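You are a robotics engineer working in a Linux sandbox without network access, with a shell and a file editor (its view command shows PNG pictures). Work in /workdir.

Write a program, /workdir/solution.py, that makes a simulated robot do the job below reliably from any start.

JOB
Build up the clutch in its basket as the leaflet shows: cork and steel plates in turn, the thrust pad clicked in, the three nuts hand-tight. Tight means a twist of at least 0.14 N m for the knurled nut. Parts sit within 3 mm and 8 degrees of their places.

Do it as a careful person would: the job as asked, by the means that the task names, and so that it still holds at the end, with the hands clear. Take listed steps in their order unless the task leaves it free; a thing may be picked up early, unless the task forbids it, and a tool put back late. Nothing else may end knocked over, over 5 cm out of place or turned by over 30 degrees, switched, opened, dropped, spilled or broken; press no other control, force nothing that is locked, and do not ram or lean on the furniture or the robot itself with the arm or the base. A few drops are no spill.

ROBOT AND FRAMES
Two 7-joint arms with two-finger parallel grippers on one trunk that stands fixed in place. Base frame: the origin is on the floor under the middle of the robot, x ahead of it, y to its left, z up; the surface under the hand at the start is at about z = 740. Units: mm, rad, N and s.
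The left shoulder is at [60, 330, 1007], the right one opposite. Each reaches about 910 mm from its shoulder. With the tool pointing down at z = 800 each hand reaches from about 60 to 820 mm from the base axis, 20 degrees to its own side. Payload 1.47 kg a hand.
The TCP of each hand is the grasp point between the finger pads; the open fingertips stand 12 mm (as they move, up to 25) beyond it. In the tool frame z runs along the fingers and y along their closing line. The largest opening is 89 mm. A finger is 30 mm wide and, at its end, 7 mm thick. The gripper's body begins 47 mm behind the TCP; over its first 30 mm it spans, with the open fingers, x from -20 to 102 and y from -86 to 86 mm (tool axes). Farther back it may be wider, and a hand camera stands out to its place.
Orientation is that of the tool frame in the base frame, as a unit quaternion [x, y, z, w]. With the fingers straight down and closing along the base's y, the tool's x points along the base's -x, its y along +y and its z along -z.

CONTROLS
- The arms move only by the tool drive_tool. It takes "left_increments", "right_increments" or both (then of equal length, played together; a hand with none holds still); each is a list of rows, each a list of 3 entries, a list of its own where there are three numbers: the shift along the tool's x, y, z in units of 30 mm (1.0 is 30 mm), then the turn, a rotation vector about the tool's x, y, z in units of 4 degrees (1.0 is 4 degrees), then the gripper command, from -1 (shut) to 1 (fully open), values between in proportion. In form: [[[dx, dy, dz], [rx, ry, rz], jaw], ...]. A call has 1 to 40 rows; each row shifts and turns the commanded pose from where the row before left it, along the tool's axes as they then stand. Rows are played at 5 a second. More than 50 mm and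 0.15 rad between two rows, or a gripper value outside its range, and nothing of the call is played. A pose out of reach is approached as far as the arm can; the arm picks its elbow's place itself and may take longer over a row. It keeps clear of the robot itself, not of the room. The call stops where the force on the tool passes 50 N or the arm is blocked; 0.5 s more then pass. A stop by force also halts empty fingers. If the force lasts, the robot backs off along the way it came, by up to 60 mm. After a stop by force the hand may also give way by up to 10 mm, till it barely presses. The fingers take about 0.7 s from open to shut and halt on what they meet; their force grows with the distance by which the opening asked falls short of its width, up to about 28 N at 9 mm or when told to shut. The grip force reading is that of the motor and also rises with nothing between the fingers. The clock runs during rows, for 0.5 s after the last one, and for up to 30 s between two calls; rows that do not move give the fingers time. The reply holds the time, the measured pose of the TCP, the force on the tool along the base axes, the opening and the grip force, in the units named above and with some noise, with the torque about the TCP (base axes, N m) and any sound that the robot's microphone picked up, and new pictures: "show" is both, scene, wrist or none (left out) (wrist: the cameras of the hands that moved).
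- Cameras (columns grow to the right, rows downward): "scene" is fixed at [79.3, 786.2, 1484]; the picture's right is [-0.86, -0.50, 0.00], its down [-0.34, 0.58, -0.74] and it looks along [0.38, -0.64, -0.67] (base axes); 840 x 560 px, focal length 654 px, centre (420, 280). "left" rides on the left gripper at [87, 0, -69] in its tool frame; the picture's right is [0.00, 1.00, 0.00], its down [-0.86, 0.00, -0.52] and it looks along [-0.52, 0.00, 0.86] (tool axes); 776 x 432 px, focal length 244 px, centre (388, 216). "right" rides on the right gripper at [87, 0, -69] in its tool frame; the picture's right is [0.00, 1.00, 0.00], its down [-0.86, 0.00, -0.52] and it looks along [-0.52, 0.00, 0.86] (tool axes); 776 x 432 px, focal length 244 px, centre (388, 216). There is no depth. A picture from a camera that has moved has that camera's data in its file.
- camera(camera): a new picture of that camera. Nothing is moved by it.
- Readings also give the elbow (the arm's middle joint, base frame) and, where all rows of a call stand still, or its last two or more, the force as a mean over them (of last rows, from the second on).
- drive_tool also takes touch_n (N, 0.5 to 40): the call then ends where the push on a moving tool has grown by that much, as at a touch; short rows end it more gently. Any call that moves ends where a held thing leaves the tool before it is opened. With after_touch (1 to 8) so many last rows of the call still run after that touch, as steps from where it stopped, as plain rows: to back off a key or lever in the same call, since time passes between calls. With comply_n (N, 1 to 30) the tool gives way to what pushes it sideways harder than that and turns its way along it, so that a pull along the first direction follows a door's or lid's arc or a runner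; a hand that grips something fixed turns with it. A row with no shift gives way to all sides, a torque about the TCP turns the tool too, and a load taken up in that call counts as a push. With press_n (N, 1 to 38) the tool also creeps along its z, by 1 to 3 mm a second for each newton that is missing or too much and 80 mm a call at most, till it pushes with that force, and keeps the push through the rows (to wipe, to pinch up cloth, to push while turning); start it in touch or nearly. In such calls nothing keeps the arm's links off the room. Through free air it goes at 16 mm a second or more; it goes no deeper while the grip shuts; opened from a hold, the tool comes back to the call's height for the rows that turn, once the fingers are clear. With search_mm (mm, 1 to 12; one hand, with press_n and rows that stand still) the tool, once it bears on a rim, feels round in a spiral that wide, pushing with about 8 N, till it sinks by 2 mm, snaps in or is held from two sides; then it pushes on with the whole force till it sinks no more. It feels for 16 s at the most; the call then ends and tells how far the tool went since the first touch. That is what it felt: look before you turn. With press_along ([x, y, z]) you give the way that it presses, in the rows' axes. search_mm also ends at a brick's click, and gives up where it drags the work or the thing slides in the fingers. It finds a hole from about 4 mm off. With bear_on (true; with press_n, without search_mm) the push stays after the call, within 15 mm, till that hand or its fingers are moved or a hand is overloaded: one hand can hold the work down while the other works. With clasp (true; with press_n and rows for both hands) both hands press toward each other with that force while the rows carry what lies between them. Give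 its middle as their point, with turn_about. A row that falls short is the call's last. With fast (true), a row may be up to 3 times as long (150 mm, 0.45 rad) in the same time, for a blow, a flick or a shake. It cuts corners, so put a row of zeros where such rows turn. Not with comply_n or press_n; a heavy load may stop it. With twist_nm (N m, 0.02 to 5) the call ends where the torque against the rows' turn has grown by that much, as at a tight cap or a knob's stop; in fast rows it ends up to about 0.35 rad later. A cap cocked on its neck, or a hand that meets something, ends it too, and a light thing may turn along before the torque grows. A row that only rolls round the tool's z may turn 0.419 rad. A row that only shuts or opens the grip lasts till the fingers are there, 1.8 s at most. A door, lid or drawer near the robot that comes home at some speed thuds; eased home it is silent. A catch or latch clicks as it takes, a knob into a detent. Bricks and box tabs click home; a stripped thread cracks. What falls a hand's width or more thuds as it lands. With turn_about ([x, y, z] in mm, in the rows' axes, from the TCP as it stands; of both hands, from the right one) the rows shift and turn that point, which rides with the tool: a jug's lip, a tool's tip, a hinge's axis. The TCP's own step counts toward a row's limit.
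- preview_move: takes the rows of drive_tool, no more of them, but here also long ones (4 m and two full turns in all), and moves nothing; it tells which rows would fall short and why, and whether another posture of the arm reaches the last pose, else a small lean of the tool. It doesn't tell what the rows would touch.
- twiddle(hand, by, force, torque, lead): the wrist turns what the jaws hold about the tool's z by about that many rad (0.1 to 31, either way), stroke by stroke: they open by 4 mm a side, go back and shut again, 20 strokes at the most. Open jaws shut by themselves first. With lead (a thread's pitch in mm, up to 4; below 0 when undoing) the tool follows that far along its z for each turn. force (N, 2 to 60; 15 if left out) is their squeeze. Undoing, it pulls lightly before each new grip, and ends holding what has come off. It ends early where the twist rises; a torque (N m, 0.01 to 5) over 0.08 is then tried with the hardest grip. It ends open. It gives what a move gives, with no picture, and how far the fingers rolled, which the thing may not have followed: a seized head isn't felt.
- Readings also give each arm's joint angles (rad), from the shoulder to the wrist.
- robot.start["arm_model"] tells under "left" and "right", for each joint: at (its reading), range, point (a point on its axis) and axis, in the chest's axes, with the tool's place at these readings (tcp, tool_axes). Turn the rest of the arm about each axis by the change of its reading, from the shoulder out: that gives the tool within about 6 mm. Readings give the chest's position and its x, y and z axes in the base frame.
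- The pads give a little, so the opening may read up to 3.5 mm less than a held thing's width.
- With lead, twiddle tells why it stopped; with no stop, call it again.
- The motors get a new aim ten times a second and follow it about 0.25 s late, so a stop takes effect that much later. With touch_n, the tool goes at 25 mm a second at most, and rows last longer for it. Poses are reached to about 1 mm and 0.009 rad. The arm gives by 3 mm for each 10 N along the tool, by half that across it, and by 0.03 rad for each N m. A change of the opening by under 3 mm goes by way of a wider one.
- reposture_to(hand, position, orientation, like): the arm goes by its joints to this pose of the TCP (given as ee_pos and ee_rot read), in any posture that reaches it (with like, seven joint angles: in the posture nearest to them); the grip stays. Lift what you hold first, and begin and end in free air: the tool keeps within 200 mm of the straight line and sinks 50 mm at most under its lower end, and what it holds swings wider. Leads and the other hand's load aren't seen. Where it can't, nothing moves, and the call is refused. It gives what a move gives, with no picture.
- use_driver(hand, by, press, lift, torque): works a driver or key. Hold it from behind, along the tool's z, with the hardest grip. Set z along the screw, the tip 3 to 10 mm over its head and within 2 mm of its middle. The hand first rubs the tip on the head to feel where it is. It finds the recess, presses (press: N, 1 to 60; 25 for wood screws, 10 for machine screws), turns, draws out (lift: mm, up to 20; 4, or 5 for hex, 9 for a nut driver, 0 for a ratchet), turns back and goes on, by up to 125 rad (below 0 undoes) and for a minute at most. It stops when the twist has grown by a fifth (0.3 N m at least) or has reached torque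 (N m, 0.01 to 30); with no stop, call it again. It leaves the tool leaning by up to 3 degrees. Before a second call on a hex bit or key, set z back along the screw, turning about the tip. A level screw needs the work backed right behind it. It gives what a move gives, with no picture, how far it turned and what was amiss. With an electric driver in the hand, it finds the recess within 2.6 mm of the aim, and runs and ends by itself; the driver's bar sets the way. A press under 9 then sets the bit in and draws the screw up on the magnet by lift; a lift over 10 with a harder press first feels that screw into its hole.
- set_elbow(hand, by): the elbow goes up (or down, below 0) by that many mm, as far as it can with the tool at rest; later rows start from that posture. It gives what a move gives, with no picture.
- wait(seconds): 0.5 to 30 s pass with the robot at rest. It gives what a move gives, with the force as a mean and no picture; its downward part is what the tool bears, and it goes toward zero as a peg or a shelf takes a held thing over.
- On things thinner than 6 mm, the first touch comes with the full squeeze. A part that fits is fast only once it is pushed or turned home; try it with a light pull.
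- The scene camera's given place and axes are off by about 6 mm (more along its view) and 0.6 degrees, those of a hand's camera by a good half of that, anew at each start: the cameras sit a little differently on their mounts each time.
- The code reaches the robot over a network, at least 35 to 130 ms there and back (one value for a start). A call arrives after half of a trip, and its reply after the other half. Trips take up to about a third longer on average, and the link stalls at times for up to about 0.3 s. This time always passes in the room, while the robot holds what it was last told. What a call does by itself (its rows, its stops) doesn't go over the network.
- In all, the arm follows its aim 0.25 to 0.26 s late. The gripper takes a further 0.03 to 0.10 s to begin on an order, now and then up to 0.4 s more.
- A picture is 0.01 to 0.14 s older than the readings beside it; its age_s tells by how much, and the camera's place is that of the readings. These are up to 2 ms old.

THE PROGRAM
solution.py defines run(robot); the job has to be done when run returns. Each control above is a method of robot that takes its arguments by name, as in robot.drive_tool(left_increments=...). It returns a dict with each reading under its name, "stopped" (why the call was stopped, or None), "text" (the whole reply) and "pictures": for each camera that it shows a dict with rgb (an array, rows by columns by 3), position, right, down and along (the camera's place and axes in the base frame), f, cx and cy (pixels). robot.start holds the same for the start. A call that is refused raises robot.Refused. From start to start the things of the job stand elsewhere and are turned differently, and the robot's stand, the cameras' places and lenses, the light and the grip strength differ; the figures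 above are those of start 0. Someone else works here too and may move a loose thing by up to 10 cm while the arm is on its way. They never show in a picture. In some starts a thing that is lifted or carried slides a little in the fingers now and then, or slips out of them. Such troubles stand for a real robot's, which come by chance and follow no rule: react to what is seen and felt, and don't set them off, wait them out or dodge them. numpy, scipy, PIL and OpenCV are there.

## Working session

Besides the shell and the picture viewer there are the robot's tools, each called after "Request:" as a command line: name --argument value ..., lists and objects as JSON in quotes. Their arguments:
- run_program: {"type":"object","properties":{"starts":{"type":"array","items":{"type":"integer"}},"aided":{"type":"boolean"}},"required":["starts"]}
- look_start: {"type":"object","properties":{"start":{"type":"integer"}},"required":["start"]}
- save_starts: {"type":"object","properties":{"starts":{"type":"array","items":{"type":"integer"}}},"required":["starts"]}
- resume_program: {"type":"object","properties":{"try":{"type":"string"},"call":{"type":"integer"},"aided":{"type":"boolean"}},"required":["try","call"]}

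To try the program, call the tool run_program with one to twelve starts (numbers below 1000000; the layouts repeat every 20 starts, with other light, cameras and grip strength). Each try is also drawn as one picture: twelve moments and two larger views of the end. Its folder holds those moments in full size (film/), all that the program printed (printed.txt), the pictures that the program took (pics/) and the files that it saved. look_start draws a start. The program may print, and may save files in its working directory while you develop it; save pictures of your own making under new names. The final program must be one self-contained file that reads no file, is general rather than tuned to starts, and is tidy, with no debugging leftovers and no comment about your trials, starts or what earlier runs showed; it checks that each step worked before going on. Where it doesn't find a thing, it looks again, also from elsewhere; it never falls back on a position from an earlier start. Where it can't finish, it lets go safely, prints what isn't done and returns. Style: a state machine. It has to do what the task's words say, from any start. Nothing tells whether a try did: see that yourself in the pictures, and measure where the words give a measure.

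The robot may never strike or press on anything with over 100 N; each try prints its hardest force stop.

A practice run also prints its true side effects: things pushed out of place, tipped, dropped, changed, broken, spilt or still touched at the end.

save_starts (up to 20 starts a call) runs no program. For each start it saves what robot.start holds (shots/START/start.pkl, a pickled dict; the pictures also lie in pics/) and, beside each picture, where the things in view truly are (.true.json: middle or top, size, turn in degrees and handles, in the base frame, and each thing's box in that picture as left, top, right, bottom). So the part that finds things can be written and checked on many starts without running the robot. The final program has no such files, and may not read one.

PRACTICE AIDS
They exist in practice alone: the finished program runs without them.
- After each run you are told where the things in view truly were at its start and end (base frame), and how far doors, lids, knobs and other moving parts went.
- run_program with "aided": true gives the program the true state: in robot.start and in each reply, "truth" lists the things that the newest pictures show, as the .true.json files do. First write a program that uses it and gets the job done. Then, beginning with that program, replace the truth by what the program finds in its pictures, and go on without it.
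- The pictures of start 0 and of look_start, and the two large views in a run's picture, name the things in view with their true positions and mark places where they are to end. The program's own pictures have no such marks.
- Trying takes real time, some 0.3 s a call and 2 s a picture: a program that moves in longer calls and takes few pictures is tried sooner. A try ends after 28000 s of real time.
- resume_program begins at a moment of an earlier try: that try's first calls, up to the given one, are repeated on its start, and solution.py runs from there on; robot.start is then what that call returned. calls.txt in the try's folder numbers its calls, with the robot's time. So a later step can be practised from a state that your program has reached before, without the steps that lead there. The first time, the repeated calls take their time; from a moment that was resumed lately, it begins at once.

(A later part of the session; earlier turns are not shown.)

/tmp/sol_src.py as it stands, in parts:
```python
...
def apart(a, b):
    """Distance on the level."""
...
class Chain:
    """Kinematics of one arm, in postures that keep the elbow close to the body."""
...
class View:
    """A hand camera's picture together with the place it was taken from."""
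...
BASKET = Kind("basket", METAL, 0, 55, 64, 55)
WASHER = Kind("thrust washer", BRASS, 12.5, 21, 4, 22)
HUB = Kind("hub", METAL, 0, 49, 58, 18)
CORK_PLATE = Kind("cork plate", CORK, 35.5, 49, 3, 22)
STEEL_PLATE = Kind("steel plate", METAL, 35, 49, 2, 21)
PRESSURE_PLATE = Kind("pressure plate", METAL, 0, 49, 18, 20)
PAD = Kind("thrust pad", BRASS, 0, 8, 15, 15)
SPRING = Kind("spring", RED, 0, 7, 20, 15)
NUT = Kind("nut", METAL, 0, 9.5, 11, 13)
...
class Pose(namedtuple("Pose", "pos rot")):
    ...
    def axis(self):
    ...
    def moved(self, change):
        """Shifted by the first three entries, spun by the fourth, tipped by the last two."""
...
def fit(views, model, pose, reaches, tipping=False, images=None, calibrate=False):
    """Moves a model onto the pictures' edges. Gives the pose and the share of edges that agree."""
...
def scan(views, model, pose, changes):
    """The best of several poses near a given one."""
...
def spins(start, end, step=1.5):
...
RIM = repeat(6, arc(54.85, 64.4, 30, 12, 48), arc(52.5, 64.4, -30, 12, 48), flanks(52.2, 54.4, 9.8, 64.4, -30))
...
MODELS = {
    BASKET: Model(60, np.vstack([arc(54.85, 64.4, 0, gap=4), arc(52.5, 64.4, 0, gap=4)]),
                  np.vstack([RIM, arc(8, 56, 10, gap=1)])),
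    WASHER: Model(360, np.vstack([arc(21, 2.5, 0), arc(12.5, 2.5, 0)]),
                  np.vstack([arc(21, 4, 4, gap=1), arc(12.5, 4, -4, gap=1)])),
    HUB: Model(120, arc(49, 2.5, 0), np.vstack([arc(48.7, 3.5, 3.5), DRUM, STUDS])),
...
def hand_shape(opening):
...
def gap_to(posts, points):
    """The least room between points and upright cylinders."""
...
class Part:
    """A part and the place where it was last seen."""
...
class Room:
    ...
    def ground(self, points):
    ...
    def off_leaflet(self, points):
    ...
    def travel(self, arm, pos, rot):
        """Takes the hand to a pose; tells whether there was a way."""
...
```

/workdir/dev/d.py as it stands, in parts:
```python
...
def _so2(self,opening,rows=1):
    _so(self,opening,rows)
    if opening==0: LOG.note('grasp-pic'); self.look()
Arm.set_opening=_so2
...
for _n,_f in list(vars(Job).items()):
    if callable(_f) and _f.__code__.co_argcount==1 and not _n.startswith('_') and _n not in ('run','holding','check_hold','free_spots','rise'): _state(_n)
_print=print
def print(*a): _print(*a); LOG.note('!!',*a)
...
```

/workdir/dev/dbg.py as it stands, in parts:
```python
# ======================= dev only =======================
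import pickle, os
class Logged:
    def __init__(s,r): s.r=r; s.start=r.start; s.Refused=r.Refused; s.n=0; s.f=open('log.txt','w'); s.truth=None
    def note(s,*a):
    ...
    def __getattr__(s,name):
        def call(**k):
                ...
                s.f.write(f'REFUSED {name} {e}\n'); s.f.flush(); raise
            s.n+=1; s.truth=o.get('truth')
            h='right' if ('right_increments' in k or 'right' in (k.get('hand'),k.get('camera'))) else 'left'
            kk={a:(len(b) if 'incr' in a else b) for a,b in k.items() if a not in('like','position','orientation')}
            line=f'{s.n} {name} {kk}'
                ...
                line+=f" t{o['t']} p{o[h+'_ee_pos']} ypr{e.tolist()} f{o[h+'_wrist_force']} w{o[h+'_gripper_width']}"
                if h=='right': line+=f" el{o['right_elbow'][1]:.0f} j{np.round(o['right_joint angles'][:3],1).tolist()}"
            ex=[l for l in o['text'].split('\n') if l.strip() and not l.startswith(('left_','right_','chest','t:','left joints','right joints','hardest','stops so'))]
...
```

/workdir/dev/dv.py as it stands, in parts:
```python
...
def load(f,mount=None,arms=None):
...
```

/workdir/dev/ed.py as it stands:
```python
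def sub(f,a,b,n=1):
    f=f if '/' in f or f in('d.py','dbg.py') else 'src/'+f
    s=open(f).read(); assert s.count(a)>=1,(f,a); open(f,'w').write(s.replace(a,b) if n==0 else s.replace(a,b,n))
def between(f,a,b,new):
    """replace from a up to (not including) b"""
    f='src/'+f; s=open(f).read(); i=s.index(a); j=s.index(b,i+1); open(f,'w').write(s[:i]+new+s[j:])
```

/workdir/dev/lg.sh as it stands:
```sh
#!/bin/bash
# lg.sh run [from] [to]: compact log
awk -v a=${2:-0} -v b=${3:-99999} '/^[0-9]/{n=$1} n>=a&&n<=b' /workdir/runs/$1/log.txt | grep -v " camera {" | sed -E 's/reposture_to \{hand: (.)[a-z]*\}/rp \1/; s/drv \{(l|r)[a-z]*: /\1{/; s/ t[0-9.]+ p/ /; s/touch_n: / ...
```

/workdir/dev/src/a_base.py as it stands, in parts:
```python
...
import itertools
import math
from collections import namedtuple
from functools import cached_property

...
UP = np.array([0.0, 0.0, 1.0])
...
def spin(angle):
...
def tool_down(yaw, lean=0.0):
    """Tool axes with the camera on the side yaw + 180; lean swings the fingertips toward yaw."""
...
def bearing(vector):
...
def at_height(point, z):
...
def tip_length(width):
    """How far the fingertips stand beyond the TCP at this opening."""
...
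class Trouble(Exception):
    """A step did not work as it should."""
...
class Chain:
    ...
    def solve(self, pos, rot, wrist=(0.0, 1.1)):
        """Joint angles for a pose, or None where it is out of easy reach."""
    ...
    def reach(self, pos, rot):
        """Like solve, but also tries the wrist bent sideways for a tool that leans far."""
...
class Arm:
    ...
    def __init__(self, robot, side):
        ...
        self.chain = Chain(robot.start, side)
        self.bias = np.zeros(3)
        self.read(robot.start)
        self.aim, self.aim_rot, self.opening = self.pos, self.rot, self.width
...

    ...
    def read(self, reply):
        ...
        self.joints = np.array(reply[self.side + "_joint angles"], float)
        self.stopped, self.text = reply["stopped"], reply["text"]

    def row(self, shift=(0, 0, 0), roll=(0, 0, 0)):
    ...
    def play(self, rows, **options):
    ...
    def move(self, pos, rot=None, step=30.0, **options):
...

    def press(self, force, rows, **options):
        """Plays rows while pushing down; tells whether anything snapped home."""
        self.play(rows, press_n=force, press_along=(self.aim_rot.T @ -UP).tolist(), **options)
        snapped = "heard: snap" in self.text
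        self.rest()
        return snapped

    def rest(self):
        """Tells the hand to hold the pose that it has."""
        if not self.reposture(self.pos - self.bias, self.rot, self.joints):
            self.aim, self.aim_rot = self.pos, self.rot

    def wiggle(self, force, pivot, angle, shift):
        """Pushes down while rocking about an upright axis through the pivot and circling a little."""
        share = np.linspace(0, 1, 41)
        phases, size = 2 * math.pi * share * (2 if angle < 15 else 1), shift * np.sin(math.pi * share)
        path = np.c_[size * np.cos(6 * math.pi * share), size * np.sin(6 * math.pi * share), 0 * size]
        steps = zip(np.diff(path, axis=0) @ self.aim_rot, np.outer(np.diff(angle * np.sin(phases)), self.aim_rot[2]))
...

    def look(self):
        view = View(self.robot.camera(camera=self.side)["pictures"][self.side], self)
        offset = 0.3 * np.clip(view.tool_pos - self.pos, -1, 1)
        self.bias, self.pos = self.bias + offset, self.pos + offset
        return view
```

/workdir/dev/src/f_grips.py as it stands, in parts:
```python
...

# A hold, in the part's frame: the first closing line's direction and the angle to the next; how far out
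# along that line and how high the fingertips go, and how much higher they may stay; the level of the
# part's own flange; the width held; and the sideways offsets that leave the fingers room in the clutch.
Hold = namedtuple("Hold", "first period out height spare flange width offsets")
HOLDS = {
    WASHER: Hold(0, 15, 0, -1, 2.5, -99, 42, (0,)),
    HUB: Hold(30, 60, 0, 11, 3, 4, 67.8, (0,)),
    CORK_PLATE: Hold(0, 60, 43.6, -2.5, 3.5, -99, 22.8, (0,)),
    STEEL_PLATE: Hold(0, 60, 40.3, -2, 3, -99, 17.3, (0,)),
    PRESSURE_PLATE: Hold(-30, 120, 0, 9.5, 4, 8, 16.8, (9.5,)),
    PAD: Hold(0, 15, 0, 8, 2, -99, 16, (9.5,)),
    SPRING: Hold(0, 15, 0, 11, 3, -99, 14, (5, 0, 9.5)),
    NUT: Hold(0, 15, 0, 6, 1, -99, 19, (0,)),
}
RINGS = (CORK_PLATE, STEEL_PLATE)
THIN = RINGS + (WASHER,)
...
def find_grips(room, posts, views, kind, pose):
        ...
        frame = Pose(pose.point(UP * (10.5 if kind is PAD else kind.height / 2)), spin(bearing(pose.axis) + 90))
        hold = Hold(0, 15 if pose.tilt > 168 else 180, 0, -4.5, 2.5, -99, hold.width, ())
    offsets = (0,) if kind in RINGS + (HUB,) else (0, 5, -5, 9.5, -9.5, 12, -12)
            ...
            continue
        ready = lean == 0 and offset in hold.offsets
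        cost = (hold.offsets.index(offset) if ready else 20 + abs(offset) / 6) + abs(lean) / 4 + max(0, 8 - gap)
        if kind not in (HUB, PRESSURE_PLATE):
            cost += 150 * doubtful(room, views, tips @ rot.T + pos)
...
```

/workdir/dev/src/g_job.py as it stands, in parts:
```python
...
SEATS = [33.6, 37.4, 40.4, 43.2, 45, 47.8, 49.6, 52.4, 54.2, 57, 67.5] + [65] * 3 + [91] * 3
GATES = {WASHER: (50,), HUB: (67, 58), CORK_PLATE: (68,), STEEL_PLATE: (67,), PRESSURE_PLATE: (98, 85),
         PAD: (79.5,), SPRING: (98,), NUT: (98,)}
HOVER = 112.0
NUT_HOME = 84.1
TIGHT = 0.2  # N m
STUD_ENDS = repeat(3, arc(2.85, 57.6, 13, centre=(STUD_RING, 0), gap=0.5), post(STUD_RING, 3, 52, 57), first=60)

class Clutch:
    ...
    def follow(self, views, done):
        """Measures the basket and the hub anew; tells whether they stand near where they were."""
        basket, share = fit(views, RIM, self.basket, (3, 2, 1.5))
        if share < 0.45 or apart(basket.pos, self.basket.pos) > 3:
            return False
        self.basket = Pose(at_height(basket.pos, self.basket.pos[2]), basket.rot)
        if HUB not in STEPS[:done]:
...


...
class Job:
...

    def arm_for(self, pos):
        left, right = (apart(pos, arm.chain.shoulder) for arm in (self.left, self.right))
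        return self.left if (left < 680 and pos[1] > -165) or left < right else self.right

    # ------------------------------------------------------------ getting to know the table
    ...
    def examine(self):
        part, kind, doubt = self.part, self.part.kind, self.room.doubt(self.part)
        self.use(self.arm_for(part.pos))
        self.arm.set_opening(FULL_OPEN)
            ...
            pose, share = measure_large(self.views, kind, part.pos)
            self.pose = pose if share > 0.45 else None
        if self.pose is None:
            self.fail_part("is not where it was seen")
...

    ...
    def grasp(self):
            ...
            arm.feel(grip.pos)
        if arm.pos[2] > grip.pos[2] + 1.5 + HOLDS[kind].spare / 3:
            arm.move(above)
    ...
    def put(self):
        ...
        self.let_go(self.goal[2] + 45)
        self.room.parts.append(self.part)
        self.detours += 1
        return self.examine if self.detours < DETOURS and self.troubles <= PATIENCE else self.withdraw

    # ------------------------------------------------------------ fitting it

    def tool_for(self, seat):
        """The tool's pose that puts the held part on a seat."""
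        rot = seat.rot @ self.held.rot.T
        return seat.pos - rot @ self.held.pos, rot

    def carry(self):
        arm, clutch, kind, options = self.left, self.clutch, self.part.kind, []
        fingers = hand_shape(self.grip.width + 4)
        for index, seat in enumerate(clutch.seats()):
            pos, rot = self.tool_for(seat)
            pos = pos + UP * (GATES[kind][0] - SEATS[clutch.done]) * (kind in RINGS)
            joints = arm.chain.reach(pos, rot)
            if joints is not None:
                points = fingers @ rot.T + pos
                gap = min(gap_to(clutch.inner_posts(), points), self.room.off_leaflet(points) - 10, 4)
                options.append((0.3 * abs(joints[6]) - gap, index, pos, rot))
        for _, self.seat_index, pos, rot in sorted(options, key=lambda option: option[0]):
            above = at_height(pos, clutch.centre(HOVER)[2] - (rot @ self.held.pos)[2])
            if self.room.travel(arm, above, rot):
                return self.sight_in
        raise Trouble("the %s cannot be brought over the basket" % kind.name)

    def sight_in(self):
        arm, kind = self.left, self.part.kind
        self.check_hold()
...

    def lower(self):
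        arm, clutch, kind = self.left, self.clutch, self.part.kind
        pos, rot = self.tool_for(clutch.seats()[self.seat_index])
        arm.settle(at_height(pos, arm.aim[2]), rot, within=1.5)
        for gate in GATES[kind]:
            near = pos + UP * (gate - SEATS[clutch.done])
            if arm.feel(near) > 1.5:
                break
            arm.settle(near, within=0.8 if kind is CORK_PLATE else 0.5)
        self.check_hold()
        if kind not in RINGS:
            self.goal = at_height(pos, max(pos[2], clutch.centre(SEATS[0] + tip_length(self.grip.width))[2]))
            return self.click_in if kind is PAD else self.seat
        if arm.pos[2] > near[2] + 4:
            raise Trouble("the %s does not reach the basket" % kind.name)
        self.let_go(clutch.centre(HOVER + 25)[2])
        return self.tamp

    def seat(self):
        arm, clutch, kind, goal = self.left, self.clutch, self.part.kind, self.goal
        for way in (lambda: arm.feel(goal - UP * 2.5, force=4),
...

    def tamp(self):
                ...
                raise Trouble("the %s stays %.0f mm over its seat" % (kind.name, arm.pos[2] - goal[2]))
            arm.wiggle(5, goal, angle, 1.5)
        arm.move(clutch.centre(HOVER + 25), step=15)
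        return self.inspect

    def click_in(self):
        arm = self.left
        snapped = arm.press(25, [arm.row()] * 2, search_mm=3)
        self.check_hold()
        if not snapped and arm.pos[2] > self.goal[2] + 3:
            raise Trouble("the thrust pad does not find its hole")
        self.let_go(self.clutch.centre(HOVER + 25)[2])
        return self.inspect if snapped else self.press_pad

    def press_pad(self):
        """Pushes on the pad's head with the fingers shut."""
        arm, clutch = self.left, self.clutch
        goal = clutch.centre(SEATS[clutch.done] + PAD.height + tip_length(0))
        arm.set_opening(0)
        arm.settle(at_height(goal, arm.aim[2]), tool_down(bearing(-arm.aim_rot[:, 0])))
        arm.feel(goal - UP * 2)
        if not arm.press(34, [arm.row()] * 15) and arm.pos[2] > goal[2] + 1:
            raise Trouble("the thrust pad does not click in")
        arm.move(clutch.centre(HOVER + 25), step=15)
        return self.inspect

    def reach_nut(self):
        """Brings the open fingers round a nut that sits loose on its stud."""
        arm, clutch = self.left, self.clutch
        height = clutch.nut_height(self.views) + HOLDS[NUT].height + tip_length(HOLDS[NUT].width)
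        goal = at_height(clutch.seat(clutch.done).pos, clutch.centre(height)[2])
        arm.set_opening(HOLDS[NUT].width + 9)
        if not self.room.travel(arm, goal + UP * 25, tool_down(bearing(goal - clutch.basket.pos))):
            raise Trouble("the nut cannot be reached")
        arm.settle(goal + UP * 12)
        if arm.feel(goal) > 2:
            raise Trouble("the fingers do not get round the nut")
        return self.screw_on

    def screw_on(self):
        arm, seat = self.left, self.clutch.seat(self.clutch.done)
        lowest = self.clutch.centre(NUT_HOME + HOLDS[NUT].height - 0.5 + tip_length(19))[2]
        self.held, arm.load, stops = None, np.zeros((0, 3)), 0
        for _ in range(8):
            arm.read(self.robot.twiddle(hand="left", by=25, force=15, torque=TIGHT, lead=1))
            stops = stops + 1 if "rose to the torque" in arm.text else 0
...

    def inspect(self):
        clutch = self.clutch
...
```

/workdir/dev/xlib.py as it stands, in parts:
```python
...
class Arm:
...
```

```bash
cd /workdir/dev; for s in 20 27 22; do n=$(grep -m1 "== lower step 10" ../runs/021_start$s/log.txt | sed -E 's/.*call ([0-9]+).*/\1/'); echo "--- $s"; W=230 ./lg.sh 021_start$s $n $((n+19)); done
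```

```text
--- 20
# == lower step 10 
525 l{1} [550.8,79.6,897.2] [-94.8,0.0,0.0] f[-0.2,0.0,-0.2] w15.9
526 l{7,T3.0} [550.7,79.9,865.0] [-94.8,0.0,0.0] f[0.3,-0.1,-0.5] w15.9
527 l{1} [550.7,79.9,865.4] [-94.8,0.0,0.0] f[-0.3,0.1,-0.8] w15.9
# == click_in step 10 
528 l{2,press_n: 25,,search_mm: 3} [552.4,79.6,851.1] [-95.7,-1.4,-0.7] f[-0.7,0.5,0.9] w15.9 | the left tool went since the first touch: [0.5, 0.4, -8.0] | stopped in row 2 (left hand): it sank and bears again, or is held from tw
529 rp l [552.4,79.5,851.3] [-95.7,-1.5,-0.4] f[0.0,0.0,0.9] w15.9 | heard: snap
530 l{3} [552.3,80.3,850.8] [-95.6,-1.3,-0.6] f[-1.5,2.8,1.1] w22.4 | heard: pop
531 l{2} [552.4,80.2,856.5] [-95.6,-1.3,-0.6] f[-0.2,2.7,-1.5] w22.9
532 l{3} [552.0,78.6,888.8] [-95.7,-1.6,-0.5] f[0.6,0.2,-0.3] w22.9
# == press_pad step 10 
533 l{1} [552.0,78.7,888.6] [-95.7,-1.6,-0.5] f[0.7,0.9,0.6] w0.0
# grasp-pic
535 l{1} [550.3,71.1,888.7] [-95.6,0.0,0.2] f[-0.2,-0.2,-0.9] w0.0
536 l{1} [550.0,69.2,888.6] [-95.7,-0.1,-0.1] f[0.0,-0.4,0.7] w0.0
537 l{1} [549.8,70.4,888.4] [-95.7,-0.1,-0.1] f[0.6,0.5,-0.3] w0.0
538 l{7,T3.0} [550.4,70.1,859.5] [-95.7,0.0,0.0] f[0.5,0.2,0.4] w0.0 | heard: snap | stopped in row 7 (left hand): TOUCH
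539 l{15,press_n: 34,} [550.9,69.7,859.1] [-95.6,-0.1,0.4] f[-14.0,7.0,34.1] w0.0
540 rp l [550.5,69.9,859.6] [-95.6,-0.2,0.2] f[-1.7,0.4,3.5] w0.0
# !! Trouble: the thrust pad does not click in
# == recover step 10 
541 rp l [550.4,69.9,859.6] [-95.6,-0.1,0.2] f[-0.2,-0.7,0.9] w0.0
542 l{1} [549.9,70.2,860.3] [-95.6,-0.2,0.2] f[-2.2,0.2,2.2] w7.7
543 l{3} [549.7,69.8,893.6] [-95.6,-0.1,0.2] f[-0.5,0.6,0.3] w8.0
# == search_clutch step 10 
--- 27
# == lower step 10 
701 l{1} [491.1,64.5,896.8] [-150.0,0.0,0.1] f[0.6,-0.4,-0.3] w15.9
702 l{7,T3.0} [491.9,64.5,864.7] [-150.0,0.0,0.1] f[-0.3,0.0,-0.6] w15.9
703 l{1} [491.9,64.4,865.1] [-150.0,0.0,0.1] f[-0.2,-0.6,-0.3] w15.9
704 l{1} [491.0,64.5,865.4] [-150.0,0.0,0.1] f[0.4,0.1,0.3] w15.9
705 l{1} [491.3,64.5,863.4] [-150.0,0.0,0.1] f[-0.2,-0.1,0.1] w15.9
# == click_in step 10 
706 l{2,press_n: 25,,search_mm: 3} [491.0,64.7,851.4] [-149.7,0.8,0.0] f[0.0,0.1,1.5] w15.9 | the left tool went since the first touch: [-1.1, 0.3, -6.2] | stopped in row 2 (left hand): it sank and bears again, or is held from two
707 rp l [491.0,64.6,851.5] [-149.8,0.9,0.0] f[0.1,0.8,0.8] w15.9
708 l{3} [491.0,64.6,851.5] [-149.8,0.9,0.0] f[-0.4,-0.5,0.6] w22.5
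709 l{2} [490.6,65.2,857.0] [-149.7,0.8,0.0] f[-0.7,-0.5,0.7] w22.5
710 l{3} [490.9,64.6,888.7] [-149.8,0.9,0.1] f[-0.8,-0.5,-0.6] w22.5
# == press_pad step 10 
711 l{1} [490.9,64.4,888.9] [-149.8,0.9,0.1] f[-0.3,-0.7,-0.6] w0.0
# grasp-pic
713 l{1} [500.2,69.7,887.9] [-149.9,0.1,0.0] f[0.5,-0.5,1.0] w0.0
714 l{1} [499.3,69.4,889.3] [-149.9,0.1,0.1] f[0.5,-0.3,-0.9] w0.0
715 l{1} [499.4,69.5,889.1] [-149.9,0.1,0.1] f[-1.0,0.3,-0.5] w0.0
716 l{7,T3.0} [499.0,70.6,859.8] [-149.9,0.1,0.0] f[-0.3,0.2,1.1] w0.0 | heard: snap | stopped in row 7 (left hand): TOUCH
717 l{15,press_n: 34,} [500.2,70.0,859.2] [-149.9,0.2,0.3] f[-12.0,7.4,32.5] w0.0
718 rp l [500.0,70.2,859.6] [-149.9,0.1,0.1] f[-0.2,-0.1,0.5] w0.0
# !! Trouble: the thrust pad does not click in
# == recover step 10 
719 rp l [500.1,70.1,859.6] [-149.9,0.1,0.1] f[-0.7,0.1,0.8] w0.0
--- 22
# == lower step 10 
550 l{1} [551.6,179.5,898.7] [84.9,-0.1,0.1] f[0.0,0.1,0.7] w16.2
551 l{7,T3.0} [551.5,180.2,866.5] [84.9,-0.1,0.1] f[0.3,0.2,-0.4] w16.2
552 l{1} [551.6,180.2,866.8] [84.9,-0.1,0.1] f[0.2,-0.4,-0.3] w16.2
553 l{1} [551.2,180.1,865.0] [84.9,-0.1,0.1] f[-0.4,0.7,0.1] w16.2
# == click_in step 10 
554 l{2,press_n: 25,,search_mm: 3} [551.7,180.3,851.0] [84.7,2.0,0.6] f[-0.5,0.1,0.2] w16.2 | the left tool went since the first touch: [1.0, 0.0, -3.6] | heard: snap | stopped in row 2 (left hand): it sank and bears again, or is 
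555 rp l [551.8,180.3,851.0] [84.7,2.0,0.6] f[-0.4,-0.2,-0.2] w16.2
556 l{3} [551.7,180.5,850.8] [84.7,1.9,0.6] f[-0.5,1.5,0.3] w22.4
557 l{2} [551.9,180.3,856.1] [84.8,1.9,0.6] f[-0.7,1.4,-1.4] w23.1
558 l{3} [552.4,180.4,890.6] [84.7,2.1,0.5] f[-0.5,-0.1,-0.4] w23.1
# == inspect step 10 
559 l{1} [552.0,180.4,890.1] [84.7,2.1,0.5] f[0.0,0.2,0.8] w88.5
560 rp l [561.8,204.9,887.5] [71.9,0.1,0.1] f[0.8,-0.1,0.9] w88.5
562 rp l [539.6,135.4,887.9] [-108.0,0.1,0.2] f[-0.2,-0.4,0.2] w88.5
# follow True [550.8, 170.0, 752.3] yaw 30.0 tilt 0.0 [550.9, 169.5, 789.3] yaw 29.2 tilt 0.2
# == choose step 11 
# == examine step 11 
564 l{1} [539.6,135.4,887.8] [-108.1,0.1,0.2] f[0.2,-0.4,-0.3] w88.5
565 rp l [306.4,53.0,820.6] [-109.3,0.0,0.0] f[0.6,-0.3,-0.1] w88.5
567 rp l [309.2,39.6,820.4] [130.5,0.0,0.0] f[-0.3,-0.4,-0.3] w88.5
```

```bash
cd /workdir/dev; n=$(grep -m1 "== lower step 14" ../runs/021_start39/log.txt | sed -E 's/.*call ([0-9]+).*/\1/'); grep -n "== screw_on\|== inspect step 1[4-6]\|!!" ../runs/021_start39/log.txt | head -20;  grep -n "== screw_on\|== inspect step 1[4-6]\|!!" ../runs/021_start24/log.txt | head -20
```

```text
700:# !! Trouble: the pressure plate has slipped out of the fingers
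1088:# == screw_on step 14 call 844 
1107:# == inspect step 14 call 862 
1161:# == screw_on step 15 call 903 
1201:# !! Trouble: the nut does not come tight
1224:# == screw_on step 15 call 960 
1260:# !! Trouble: the nut does not come tight
1281:# == screw_on step 15 call 1011 
1316:# !! Trouble: the nut does not come tight
1339:# == screw_on step 15 call 1063 
1376:# !! Trouble: the nut does not come tight
1401:# == screw_on step 15 call 1119 
1436:# !! Trouble: the nut does not come tight
1460:# == screw_on step 15 call 1172 
1498:# !! Trouble: the nut does not come tight
1520:# == screw_on step 15 call 1226 
1558:# !! Trouble: the nut does not come tight
1581:# == screw_on step 15 call 1281 
1621:# !! Trouble: the nut does not come tight
1644:# == screw_on step 15 call 1338 
259:# !! Trouble: the clutch does not stand as it should
286:# !! Trouble: the clutch does not stand as it should
312:# !! Trouble: the clutch does not stand as it should
339:# !! Trouble: the clutch does not stand as it should
581:# !! Trouble: the clutch does not stand as it should
606:# !! Trouble: the clutch does not stand as it should
630:# !! Trouble: the clutch does not stand as it should
743:# !! Trouble: the clutch does not stand as it should
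767:# !! Trouble: the clutch does not stand as it should
842:# !! Trouble: the clutch does not stand as it should
866:# !! Trouble: the clutch does not stand as it should
892:# !! Trouble: the clutch does not stand as it should
916:# !! Trouble: the clutch does not stand as it should
1027:# !! Trouble: the clutch does not stand as it should
1051:# !! Trouble: the clutch does not stand as it should
1076:# !! Trouble: the clutch does not stand as it should
1166:# !! Trouble: the spring offers no grip within reach
1215:# !! Trouble: the spring is not where it was seen
1439:# == screw_on step 14 call 1115 
1463:# == inspect step 14 call 1138 
```

```bash
cd /workdir/dev; W=200 ./lg.sh 021_start21 | grep -v "^[0-9]* rp\|^[0-9]* l{1}" | sed -n 25,75p; python3 - <<'P'
from dv import *
import json
for s in (1,15,16,3,6,9,12,13,14,17,18):
    import glob
    T={}
    for f in glob.glob(f'/workdir/shots/{s}/pics/*.true.json')+glob.glob(f'/workdir/shots/{s}/*.true.json'):
        j=json.load(open(f))
        for t in (j if isinstance(j,list) else j.get('things',j)):
            if isinstance(t,dict): T[t['name']]=t
    st=pickle.load(open(f'/workdir/shots/{s}/start.pkl','rb')); ch=Chain(st,'left')
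    print(s,[(n[:9],int(apart(t['centre'],ch.shoulder))) for n,t in T.items() if 'centre' in t and apart(t['centre'],ch.shoulder)<270])
P
```

```text
# == lower step 0 
101 l{13,T3.0} [451.2,119.3,825.4] [154.7,-0.7,-0.3] f[-1.1,0.6,-0.6] w41.6
# == seat step 0 
106 l{4,T4} [451.4,119.2,810.9] [154.7,-0.7,-0.3] f[0.4,0.7,1.1] w41.6 | stopped in row 4 (left hand): TOUCH
107 l{1,T6} [451.7,119.1,810.8] [154.7,-0.7,-0.3] f[0.6,-0.4,0.0] w41.6 | stopped in row 1 (left hand): TOUCH
108 l{2,press_n: 10,,search_mm: 3} [450.4,120.9,810.2] [157.2,-0.2,0.4] f[2.6,-5.0,0.7] w41.6 | the left tool went since the first touch: [-1.3, 1.8, -0.7]
110 l{3} [450.5,120.8,810.3] [157.2,0.0,0.4] f[0.4,-0.3,-0.8] w49.3
111 l{2} [450.5,120.8,816.6] [157.2,0.0,0.4] f[-1.0,0.2,-0.6] w49.3
112 l{5} [449.9,121.2,889.4] [157.0,0.0,0.4] f[0.2,0.2,-1.2] w49.3
# == inspect step 0 
# follow True [449.8, 119.6, 752.4] yaw 30.0 tilt 0.0 None
# == choose step 1 
# == examine step 1 
# measure_large hub [244.8, 157.5, 751.7] yaw 93.8 tilt 0.0 0.76
# == approach step 1 
128 l{2} [245.8,160.3,810.3] [-146.2,-12.0,0.0] f[1.0,0.5,-0.9] w89.0
# == grasp step 1 cost 23.0 ready False grounded False
131 l{3,T3.0} [247.4,159.9,797.5] [-146.1,-12.1,0.0] f[0.0,0.0,0.9] w80.7
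133 l{4,T3.0} [247.6,160.2,780.7] [-146.1,-12.1,-0.1] f[-0.6,-1.0,-0.2] w80.7
135 l{2} [247.7,160.2,780.9] [-146.2,-12.1,0.0] f[0.2,0.0,0.0] w68.0
# grasp-pic
137 l{2} [248.3,160.9,788.8] [-146.1,-12.0,0.1] f[0.2,-0.1,-1.5] w68.0
138 l{3} [248.8,160.8,821.0] [-146.2,-12.0,0.0] f[0.4,-0.8,-2.9] w68.0
# == set_down step 1 
# == put step 1 
140 l{7,T2} [245.9,153.1,783.2] [90.1,-12.1,0.2] f[-0.6,-1.2,-1.1] w68.0 | stopped in row 7 (left hand): TOUCH
141 l{3} [246.0,153.1,783.2] [90.1,-12.1,0.2] f[-0.5,0.3,-0.1] w74.6
142 l{2} [245.3,153.4,790.4] [90.1,-12.1,0.2] f[0.2,-0.2,0.3] w74.6
143 l{3} [245.4,153.4,825.7] [90.1,-12.0,0.1] f[0.3,-0.5,0.3] w74.6
# == examine step 1 
145 l{2} [245.3,153.0,859.6] [90.1,-12.0,0.1] f[-0.2,0.4,0.1] w88.7
# measure_large hub [245.9, 155.9, 751.6] yaw 87.1 tilt 0.0 0.86
# == approach step 1 
155 l{2} [247.5,156.5,813.3] [-153.0,-12.1,0.1] f[0.2,-0.5,0.5] w88.7
# == grasp step 1 cost 23.0 ready False grounded False
158 l{3,T3.0} [249.8,158.2,798.2] [-152.9,-11.9,0.1] f[-0.7,-0.8,-0.2] w80.8
# == approach step 1 
161 l{2} [251.8,159.8,860.7] [-152.9,-11.9,0.3] f[0.0,0.0,-0.5] w88.8
163 l{2} [251.2,158.1,812.2] [27.2,12.0,0.2] f[0.1,-0.9,-0.9] w88.8
# == grasp step 1 cost 23.0 ready False grounded False
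166 l{3,T3.0} [250.1,158.0,797.3] [27.2,11.9,0.2] f[-0.3,0.6,-0.2] w81.0
168 l{4,T3.0} [248.6,157.8,781.5] [27.2,11.9,0.2] f[0.0,-0.5,-0.2] w81.0
171 l{2} [248.9,157.7,781.1] [27.2,11.9,0.2] f[0.2,1.0,-0.1] w68.0
# grasp-pic
173 l{2} [249.8,158.2,790.4] [27.2,11.9,0.2] f[0.0,0.6,-1.2] w68.0
174 l{3} [249.8,158.4,821.6] [27.2,11.9,0.2] f[0.1,0.1,-2.6] w68.0
# == set_down step 1 
REFUSED reposture_to it found no way there; nothing moved
REFUSED reposture_to it found no way there; nothing moved
REFUSED reposture_to it found no way there; nothing moved
REFUSED reposture_to it found no way there; nothing moved
1 [('clutch hu', 252)]
15 []
16 [('clutch sp', 156)]
3 []
6 []
9 []
12 []
13 [('clutch sp', 239)]
14 []
17 []
18 []
```

View /workdir/shots/1/pics/000_scene.png

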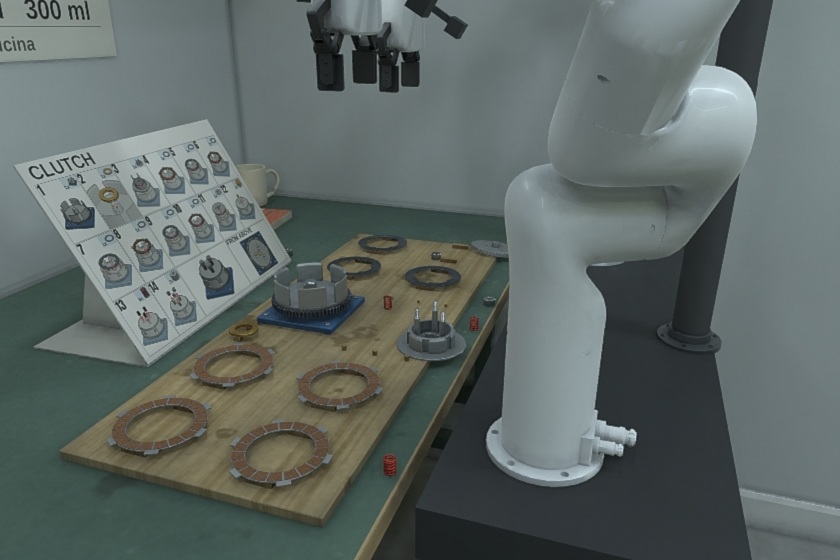

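```bash
cd /workdir/dev; cp -r src src_v2; python3 - <<'P'
from ed import *
# A: bias
sub('a_base.py','''        self.bias = np.zeros(3)
        self.read''','''        self.bias, self.offsets = np.zeros(3), np.c_[0.1 * np.eye(4), np.zeros(4)]
        self.snapped = False
        self.read''')
between('a_base.py','    def look(self):','\n\0' if 0 else '        return view','''    def look(self):
        """A new view. Comparing its place with the readings tells their offset, and the camera's along its axis."""
        view = View(self.robot.camera(camera=self.side)["pictures"][self.side], self)
        reading, slope = self.pos - self.bias, np.c_[np.eye(3), view.given_axes[:, 2]]
        self.offsets += slope.T @ np.c_[slope, view.tool_pos - reading]
        *bias, ahead = np.linalg.solve(self.offsets[:, :4], self.offsets[:, 4])
        self.bias, self.pos = np.array(bias), reading + bias
        view.tool_pos = view.tool_pos - ahead * view.given_axes[:, 2]
''')
# E: sounds
sub('a_base.py','''        self.stopped, self.text = reply["stopped"], reply["text"]
''','''        self.stopped = reply["stopped"]
        for sound in re.findall(r"\\b(snap|pop)\\b", "".join(re.findall("heard:.*", reply["text"]))):
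            self.snapped = sound == "snap"
''')
sub('a_base.py','import math\n','import math\nimport re\n')
between('a_base.py','    def press(self','    def rest(self','''    def press(self, force, rows, **options):
        """Plays rows while pushing down."""
        self.play(rows, press_n=force, press_along=(self.aim_rot.T @ -UP).tolist(), **options)
        self.rest()

    def roll(self, wrist, pace=23.0, **options):
        """Rolls the tool till the last joint reads so much; tells whether it got there."""
        angle = np.clip(math.degrees(self.joints[6] - wrist), -40 * pace, 40 * pace)
        count = max(1, math.ceil(abs(angle) / pace))
        self.play([self.row(roll=(0, 0, angle / count))] * count, **options)
        if self.stopped:
            self.rest()
            return False
        self.aim_rot = self.aim_rot @ spin(angle)
        return True

''')
# B, F: holds
between('f_grips.py','# A hold, in the part','RINGS =','''# A hold, in the part's frame: the first closing line's direction and the angle to the next; how far out
# along that line and how high the fingertips go, and how much higher they may stay; the level of the
# part's own flange; the width held; and the lean and sideways offsets that leave the fingers room in the clutch.
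Hold = namedtuple("Hold", "first period out height spare flange width lean offsets")
HOLDS = {
    WASHER: Hold(0, 15, 0, -2.5, 4, -99, 42, 12, (0,)),
    HUB: Hold(30, 60, 0, 11, 3, 4, 67.8, 24, (0,)),
    CORK_PLATE: Hold(0, 60, 43.6, -3.2, 4.2, -99, 22.8, 12, (0,)),
    STEEL_PLATE: Hold(0, 60, 40.3, -3.2, 4.2, -99, 17.3, 12, (0,)),
    PRESSURE_PLATE: Hold(-30, 120, 0, 9.5, 4, 8, 16.8, 0, (9.5,)),
    PAD: Hold(0, 15, 0, 8, 2, -99, 16, 0, (9.5,)),
    SPRING: Hold(0, 15, 0, 11, 3, -99, 14, 0, (5, 0, 9.5)),
    NUT: Hold(0, 15, 0, 6, 1, -99, 19, 0, (0,)),
}
''')
sub('f_grips.py','-4.5, 2.5, -99, hold.width, ())','-4.5, 2.5, -99, hold.width, 0, ())')
sub('f_grips.py','''        ready = lean == 0 and offset in hold.offsets
        cost = (hold.offsets.index(offset) if ready else 20 + abs(offset) / 6) + abs(lean) / 4 + max(0, 8 - gap)
''','''        ready = abs(lean) <= hold.lean and offset in hold.offsets and not (grounded and kind is STEEL_PLATE)
        cost = hold.offsets.index(offset) + abs(lean) if ready else 20 + abs(offset) / 6
        cost += abs(lean) / 4 + max(0, 8 - gap)
''')
sub('g_job.py','''GATES = {WASHER: (50,), HUB: (67, 58), CORK_PLATE: (68,), STEEL_PLATE: (67,), PRESSURE_PLATE: (98, 85),
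         PAD: (79.5,), SPRING: (98,), NUT: (98,)}
HOVER = 112.0
NUT_HOME = 84.1
TIGHT = 0.2  # N m
''','''GATES = {WASHER: (50,), HUB: (67, 58), PRESSURE_PLATE: (98, 85), PAD: (79.5,), SPRING: (98,), NUT: (98,)}
HOVER = 112.0
OVER_RIM = 65.3
NUT_HOME = 84.1
TIGHT = 0.2  # N m
STROKE = 2.7  # rad, to either side of the wrist's middle
''')
sub('g_job.py','grip.pos[2] + 1.5 + HOLDS[kind].spare / 3:','grip.pos[2] + 2.3:')
between('g_job.py','    def tool_for(self','    def sight_in','''    def tool_for(self, seat):
        """The tool's pose that puts the held part on a seat, or as near over it as the fingers can go."""
        rot = seat.rot @ self.held.rot.T
        pos = seat.pos - rot @ self.held.pos
        floor = self.clutch.centre(OVER_RIM if self.part.kind in RINGS else SEATS[0])[2]
        return at_height(pos, max(pos[2], floor - (hand_shape(self.grip.width) @ rot[2]).min())), rot

    def carry(self):
        arm, clutch, kind, options = self.left, self.clutch, self.part.kind, []
        fingers = hand_shape(self.grip.width + 4)
        for index, seat in enumerate(clutch.seats()):
            pos, rot = self.tool_for(seat)
            joints = arm.chain.reach(pos, rot)
            if joints is not None:
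                points = fingers @ rot.T + pos
                gap = min(gap_to(clutch.inner_posts(), points), self.room.off_leaflet(points) - 10, 4)
                options.append((0.3 * abs(joints[6]) - gap, index, pos, rot))
        for _, self.seat_index, pos, rot in sorted(options, key=lambda option: option[0]):
            above = at_height(pos, clutch.centre(HOVER)[2] - (rot @ self.held.pos)[2])
            if self.room.travel(arm, above, rot):
                return self.sight_in
        raise Trouble("the %s cannot be brought over the basket" % kind.name)

''')
between('g_job.py','    def lower(self','    def seat(self):\n        arm','''    def lower(self):
        arm, clutch, kind = self.left, self.clutch, self.part.kind
        self.goal, rot = self.tool_for(clutch.seats()[self.seat_index])
        arm.settle(at_height(self.goal, arm.aim[2]), rot, within=1.5)
        bottom = (rot @ self.held.pos)[2]
        for level in [clutch.centre(gate)[2] - bottom for gate in GATES.get(kind, ())] or [self.goal[2]]:
            if arm.feel(at_height(self.goal, level)) > 1.5:
                break
            arm.settle(at_height(self.goal, level), within=0.8 if kind is CORK_PLATE else 0.5)
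        self.check_hold()
        if kind not in RINGS:
            return self.click_in if kind is PAD else self.seat
        if arm.pos[2] > self.goal[2] + 4:
            raise Trouble("the %s does not reach the basket" % kind.name)
        self.let_go(clutch.centre(HOVER + 25)[2])
        return self.tamp

''')
sub('g_job.py','''            arm.wiggle(5, goal, angle, 1.5)
''','''            arm.move(arm.aim + UP * 2)
            arm.settle(at_height(goal, arm.aim[2]), tries=2)
            arm.feel(goal - UP * 2)
            arm.wiggle(5, goal, angle, 1.2)
''')
between('g_job.py','    def click_in(self','    def inspect','''    def click_in(self):
        arm = self.left
        arm.snapped = False
        arm.press(25, [arm.row()] * 2, search_mm=3)
        self.check_hold()
        if not arm.snapped and arm.pos[2] > self.goal[2] + 3:
            raise Trouble("the thrust pad does not find its hole")
        self.let_go(self.clutch.centre(HOVER + 25)[2])
        return self.press_pad

    def press_pad(self):
        """Pushes on the pad's head with the fingers shut."""
        arm, clutch = self.left, self.clutch
        goal = clutch.centre(SEATS[clutch.done] + PAD.height + tip_length(0))
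        arm.set_opening(0)
        arm.settle(at_height(goal, arm.aim[2]), tool_down(bearing(-arm.aim_rot[:, 0])))
        arm.feel(goal - UP * 3, force=5)
        if not arm.snapped:
            arm.press(30, [arm.row()] * 15)
        if arm.pos[2] > goal[2] + 2 + arm.snapped:
            raise Trouble("the thrust pad does not click in")
        arm.move(clutch.centre(HOVER + 25), step=15)
        return self.inspect

    def nut_grip(self):
        """Where the hand holds the next nut all the way down its thread."""
        clutch = self.clutch
        return at_height(clutch.seat(clutch.done).pos, clutch.centre(NUT_HOME + 4 + tip_length(19))[2])

    def reach_nut(self):
        """Brings the open fingers round a nut that sits loose on its stud."""
        arm, goal = self.left, self.nut_grip()
        arm.set_opening(27)
        if not self.room.travel(arm, goal + UP * 30, tool_down(bearing(goal - self.clutch.basket.pos))):
            raise Trouble("the nut cannot be reached")
        arm.settle(goal + UP * 18)
        if arm.feel(goal) > 2:
            raise Trouble("the fingers do not get round the nut")
        arm.set_opening(0)
        return self.screw_on

    def screw_on(self):
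        """Runs the nut down stroke by stroke, till its twist has stopped two strokes running."""
        arm, stops = self.left, 0
        self.held, arm.load = None, np.zeros((0, 3))
        for _ in range(13):
            if abs(arm.width - HOLDS[NUT].width) > 3:
                raise Trouble("the nut is not between the fingers")
            arm.move(arm.aim - UP)
            stops = 0 if arm.roll(-STROKE, 6 if stops else 23, twist_nm=TIGHT) else stops + 1
            arm.set_opening(25)
            if stops == 2:
                arm.move(at_height(arm.aim, self.clutch.centre(HOVER + 25)[2]), step=8)
                return self.inspect
            arm.settle(self.nut_grip(), tool_down(bearing(-arm.aim_rot[:, 0])), tries=2)
            arm.roll(max(arm.joints[6], 0) if stops else STROKE)
            arm.set_opening(0)
        raise Trouble("the nut does not come tight")

''')
# F
sub('g_job.py','''        self.room.parts.append(self.part)
        self.detours += 1
        return self.examine if''','''        self.room.parts.append(self.part)
        self.detours += 1
        if self.arm_for(self.part.pos) is not self.left:
            self.room.failures.append(Part(self.part.kind, self.part.pos))
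        return self.choose if''')
sub('g_job.py','''    def arm_for(self, pos):
        left, right = (apart(pos, arm.chain.shoulder) for arm in (self.left, self.right))
        return self.left if (left < 680 and pos[1] > -165) or left < right else self.right
''','''    def arm_for(self, pos, other=False):
        """The arm that reaches a place best, or the other one if that is asked for and reaches it too."""
        left, right = (apart(pos, arm.chain.shoulder) for arm in (self.left, self.right))
        is_left = (left < 680 and pos[1] > -165) or left < right
        return self.left if is_left != (other and max(left, right) < 740) else self.right
''')
sub('g_job.py','self.use(self.arm_for(part.pos))','self.use(self.arm_for(part.pos, other=doubt % 3 == 2))')
sub('g_job.py','''            self.pose = pose if share > 0.45 else None
''','''            drop = pose.pos[2] - self.room.ground(pose.pos)
            self.pose = pose.moved((0, 0, -drop * (abs(drop) < 2.5))) if share > 0.45 else None
''')
# D
sub('g_job.py','''        basket, share = fit(views, RIM, self.basket, (3, 2, 1.5))
        if share < 0.45 or apart(basket.pos, self.basket.pos) > 3:
            return False
''','''        shifted = scan(views, MODELS[BASKET].outline, self.basket, itertools.product(range(-8, 9), repeat=2))
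        starts = (self.basket, scan(views, RIM, shifted, spins(-9, 9.1)))
        basket, share = max((fit(views, RIM, start, (2, 1.5)) for start in starts), key=lambda pair: pair[1])
        if share < 0.45:
            return False
''')
sub('g_job.py','''tells whether they stand near where they were''','''tells whether they were found near where they were''')
# dev: time guard and torque
sub('dbg.py',"            s.n+=1; s.truth=o.get('truth')\n","            s.n+=1; s.truth=o.get('truth')\n            if o.get('t',0)>TMAX: raise SystemError('dev time guard')\n")
sub('dbg.py',"import pickle, os\n","import pickle, os\nTMAX=2600\n")
sub('dbg.py',"""                if h=='right': line+=""","""                if 'twist_nm' in k: line+=f" tq{o[h+'_ft_torque']} j7 {o[h+'_joint angles'][6]}"
                if h=='right': line+=""")
sub('d.py',"'free_spots','rise')","'free_spots','rise','nut_grip')")
sub('d.py',"    if opening==0: LOG.note('grasp-pic'); self.look()","    if opening==0 and rows==2: LOG.note('grasp-pic'); self.look()")
P
grep -n "\.text" src/*.py; sed -n '/def look/,$p' src/a_base.py; python3 - <<'P'
import pickle
st=pickle.load(open('/workdir/shots/0/start.pkl','rb')); print(st['arm_model']['left']['range'])
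P
```

```text
    def look(self):
        """A new view. Comparing its place with the readings tells their offset, and the camera's along its axis."""
        view = View(self.robot.camera(camera=self.side)["pictures"][self.side], self)
        reading, slope = self.pos - self.bias, np.c_[np.eye(3), view.given_axes[:, 2]]
        self.offsets += slope.T @ np.c_[slope, view.tool_pos - reading]
        *bias, ahead = np.linalg.solve(self.offsets[:, :4], self.offsets[:, 4])
        self.bias, self.pos = np.array(bias), reading + bias
        view.tool_pos = view.tool_pos - ahead * view.given_axes[:, 2]
        return view

[[-3.05433, 3.05433], [-2.02458, 2.05949], [-3.05433, 3.05433], [-0.05236, 3.15905], [-3.05433, 3.05433], [-1.65806, 3.10669], [-3.05433, 3.05433]]
```

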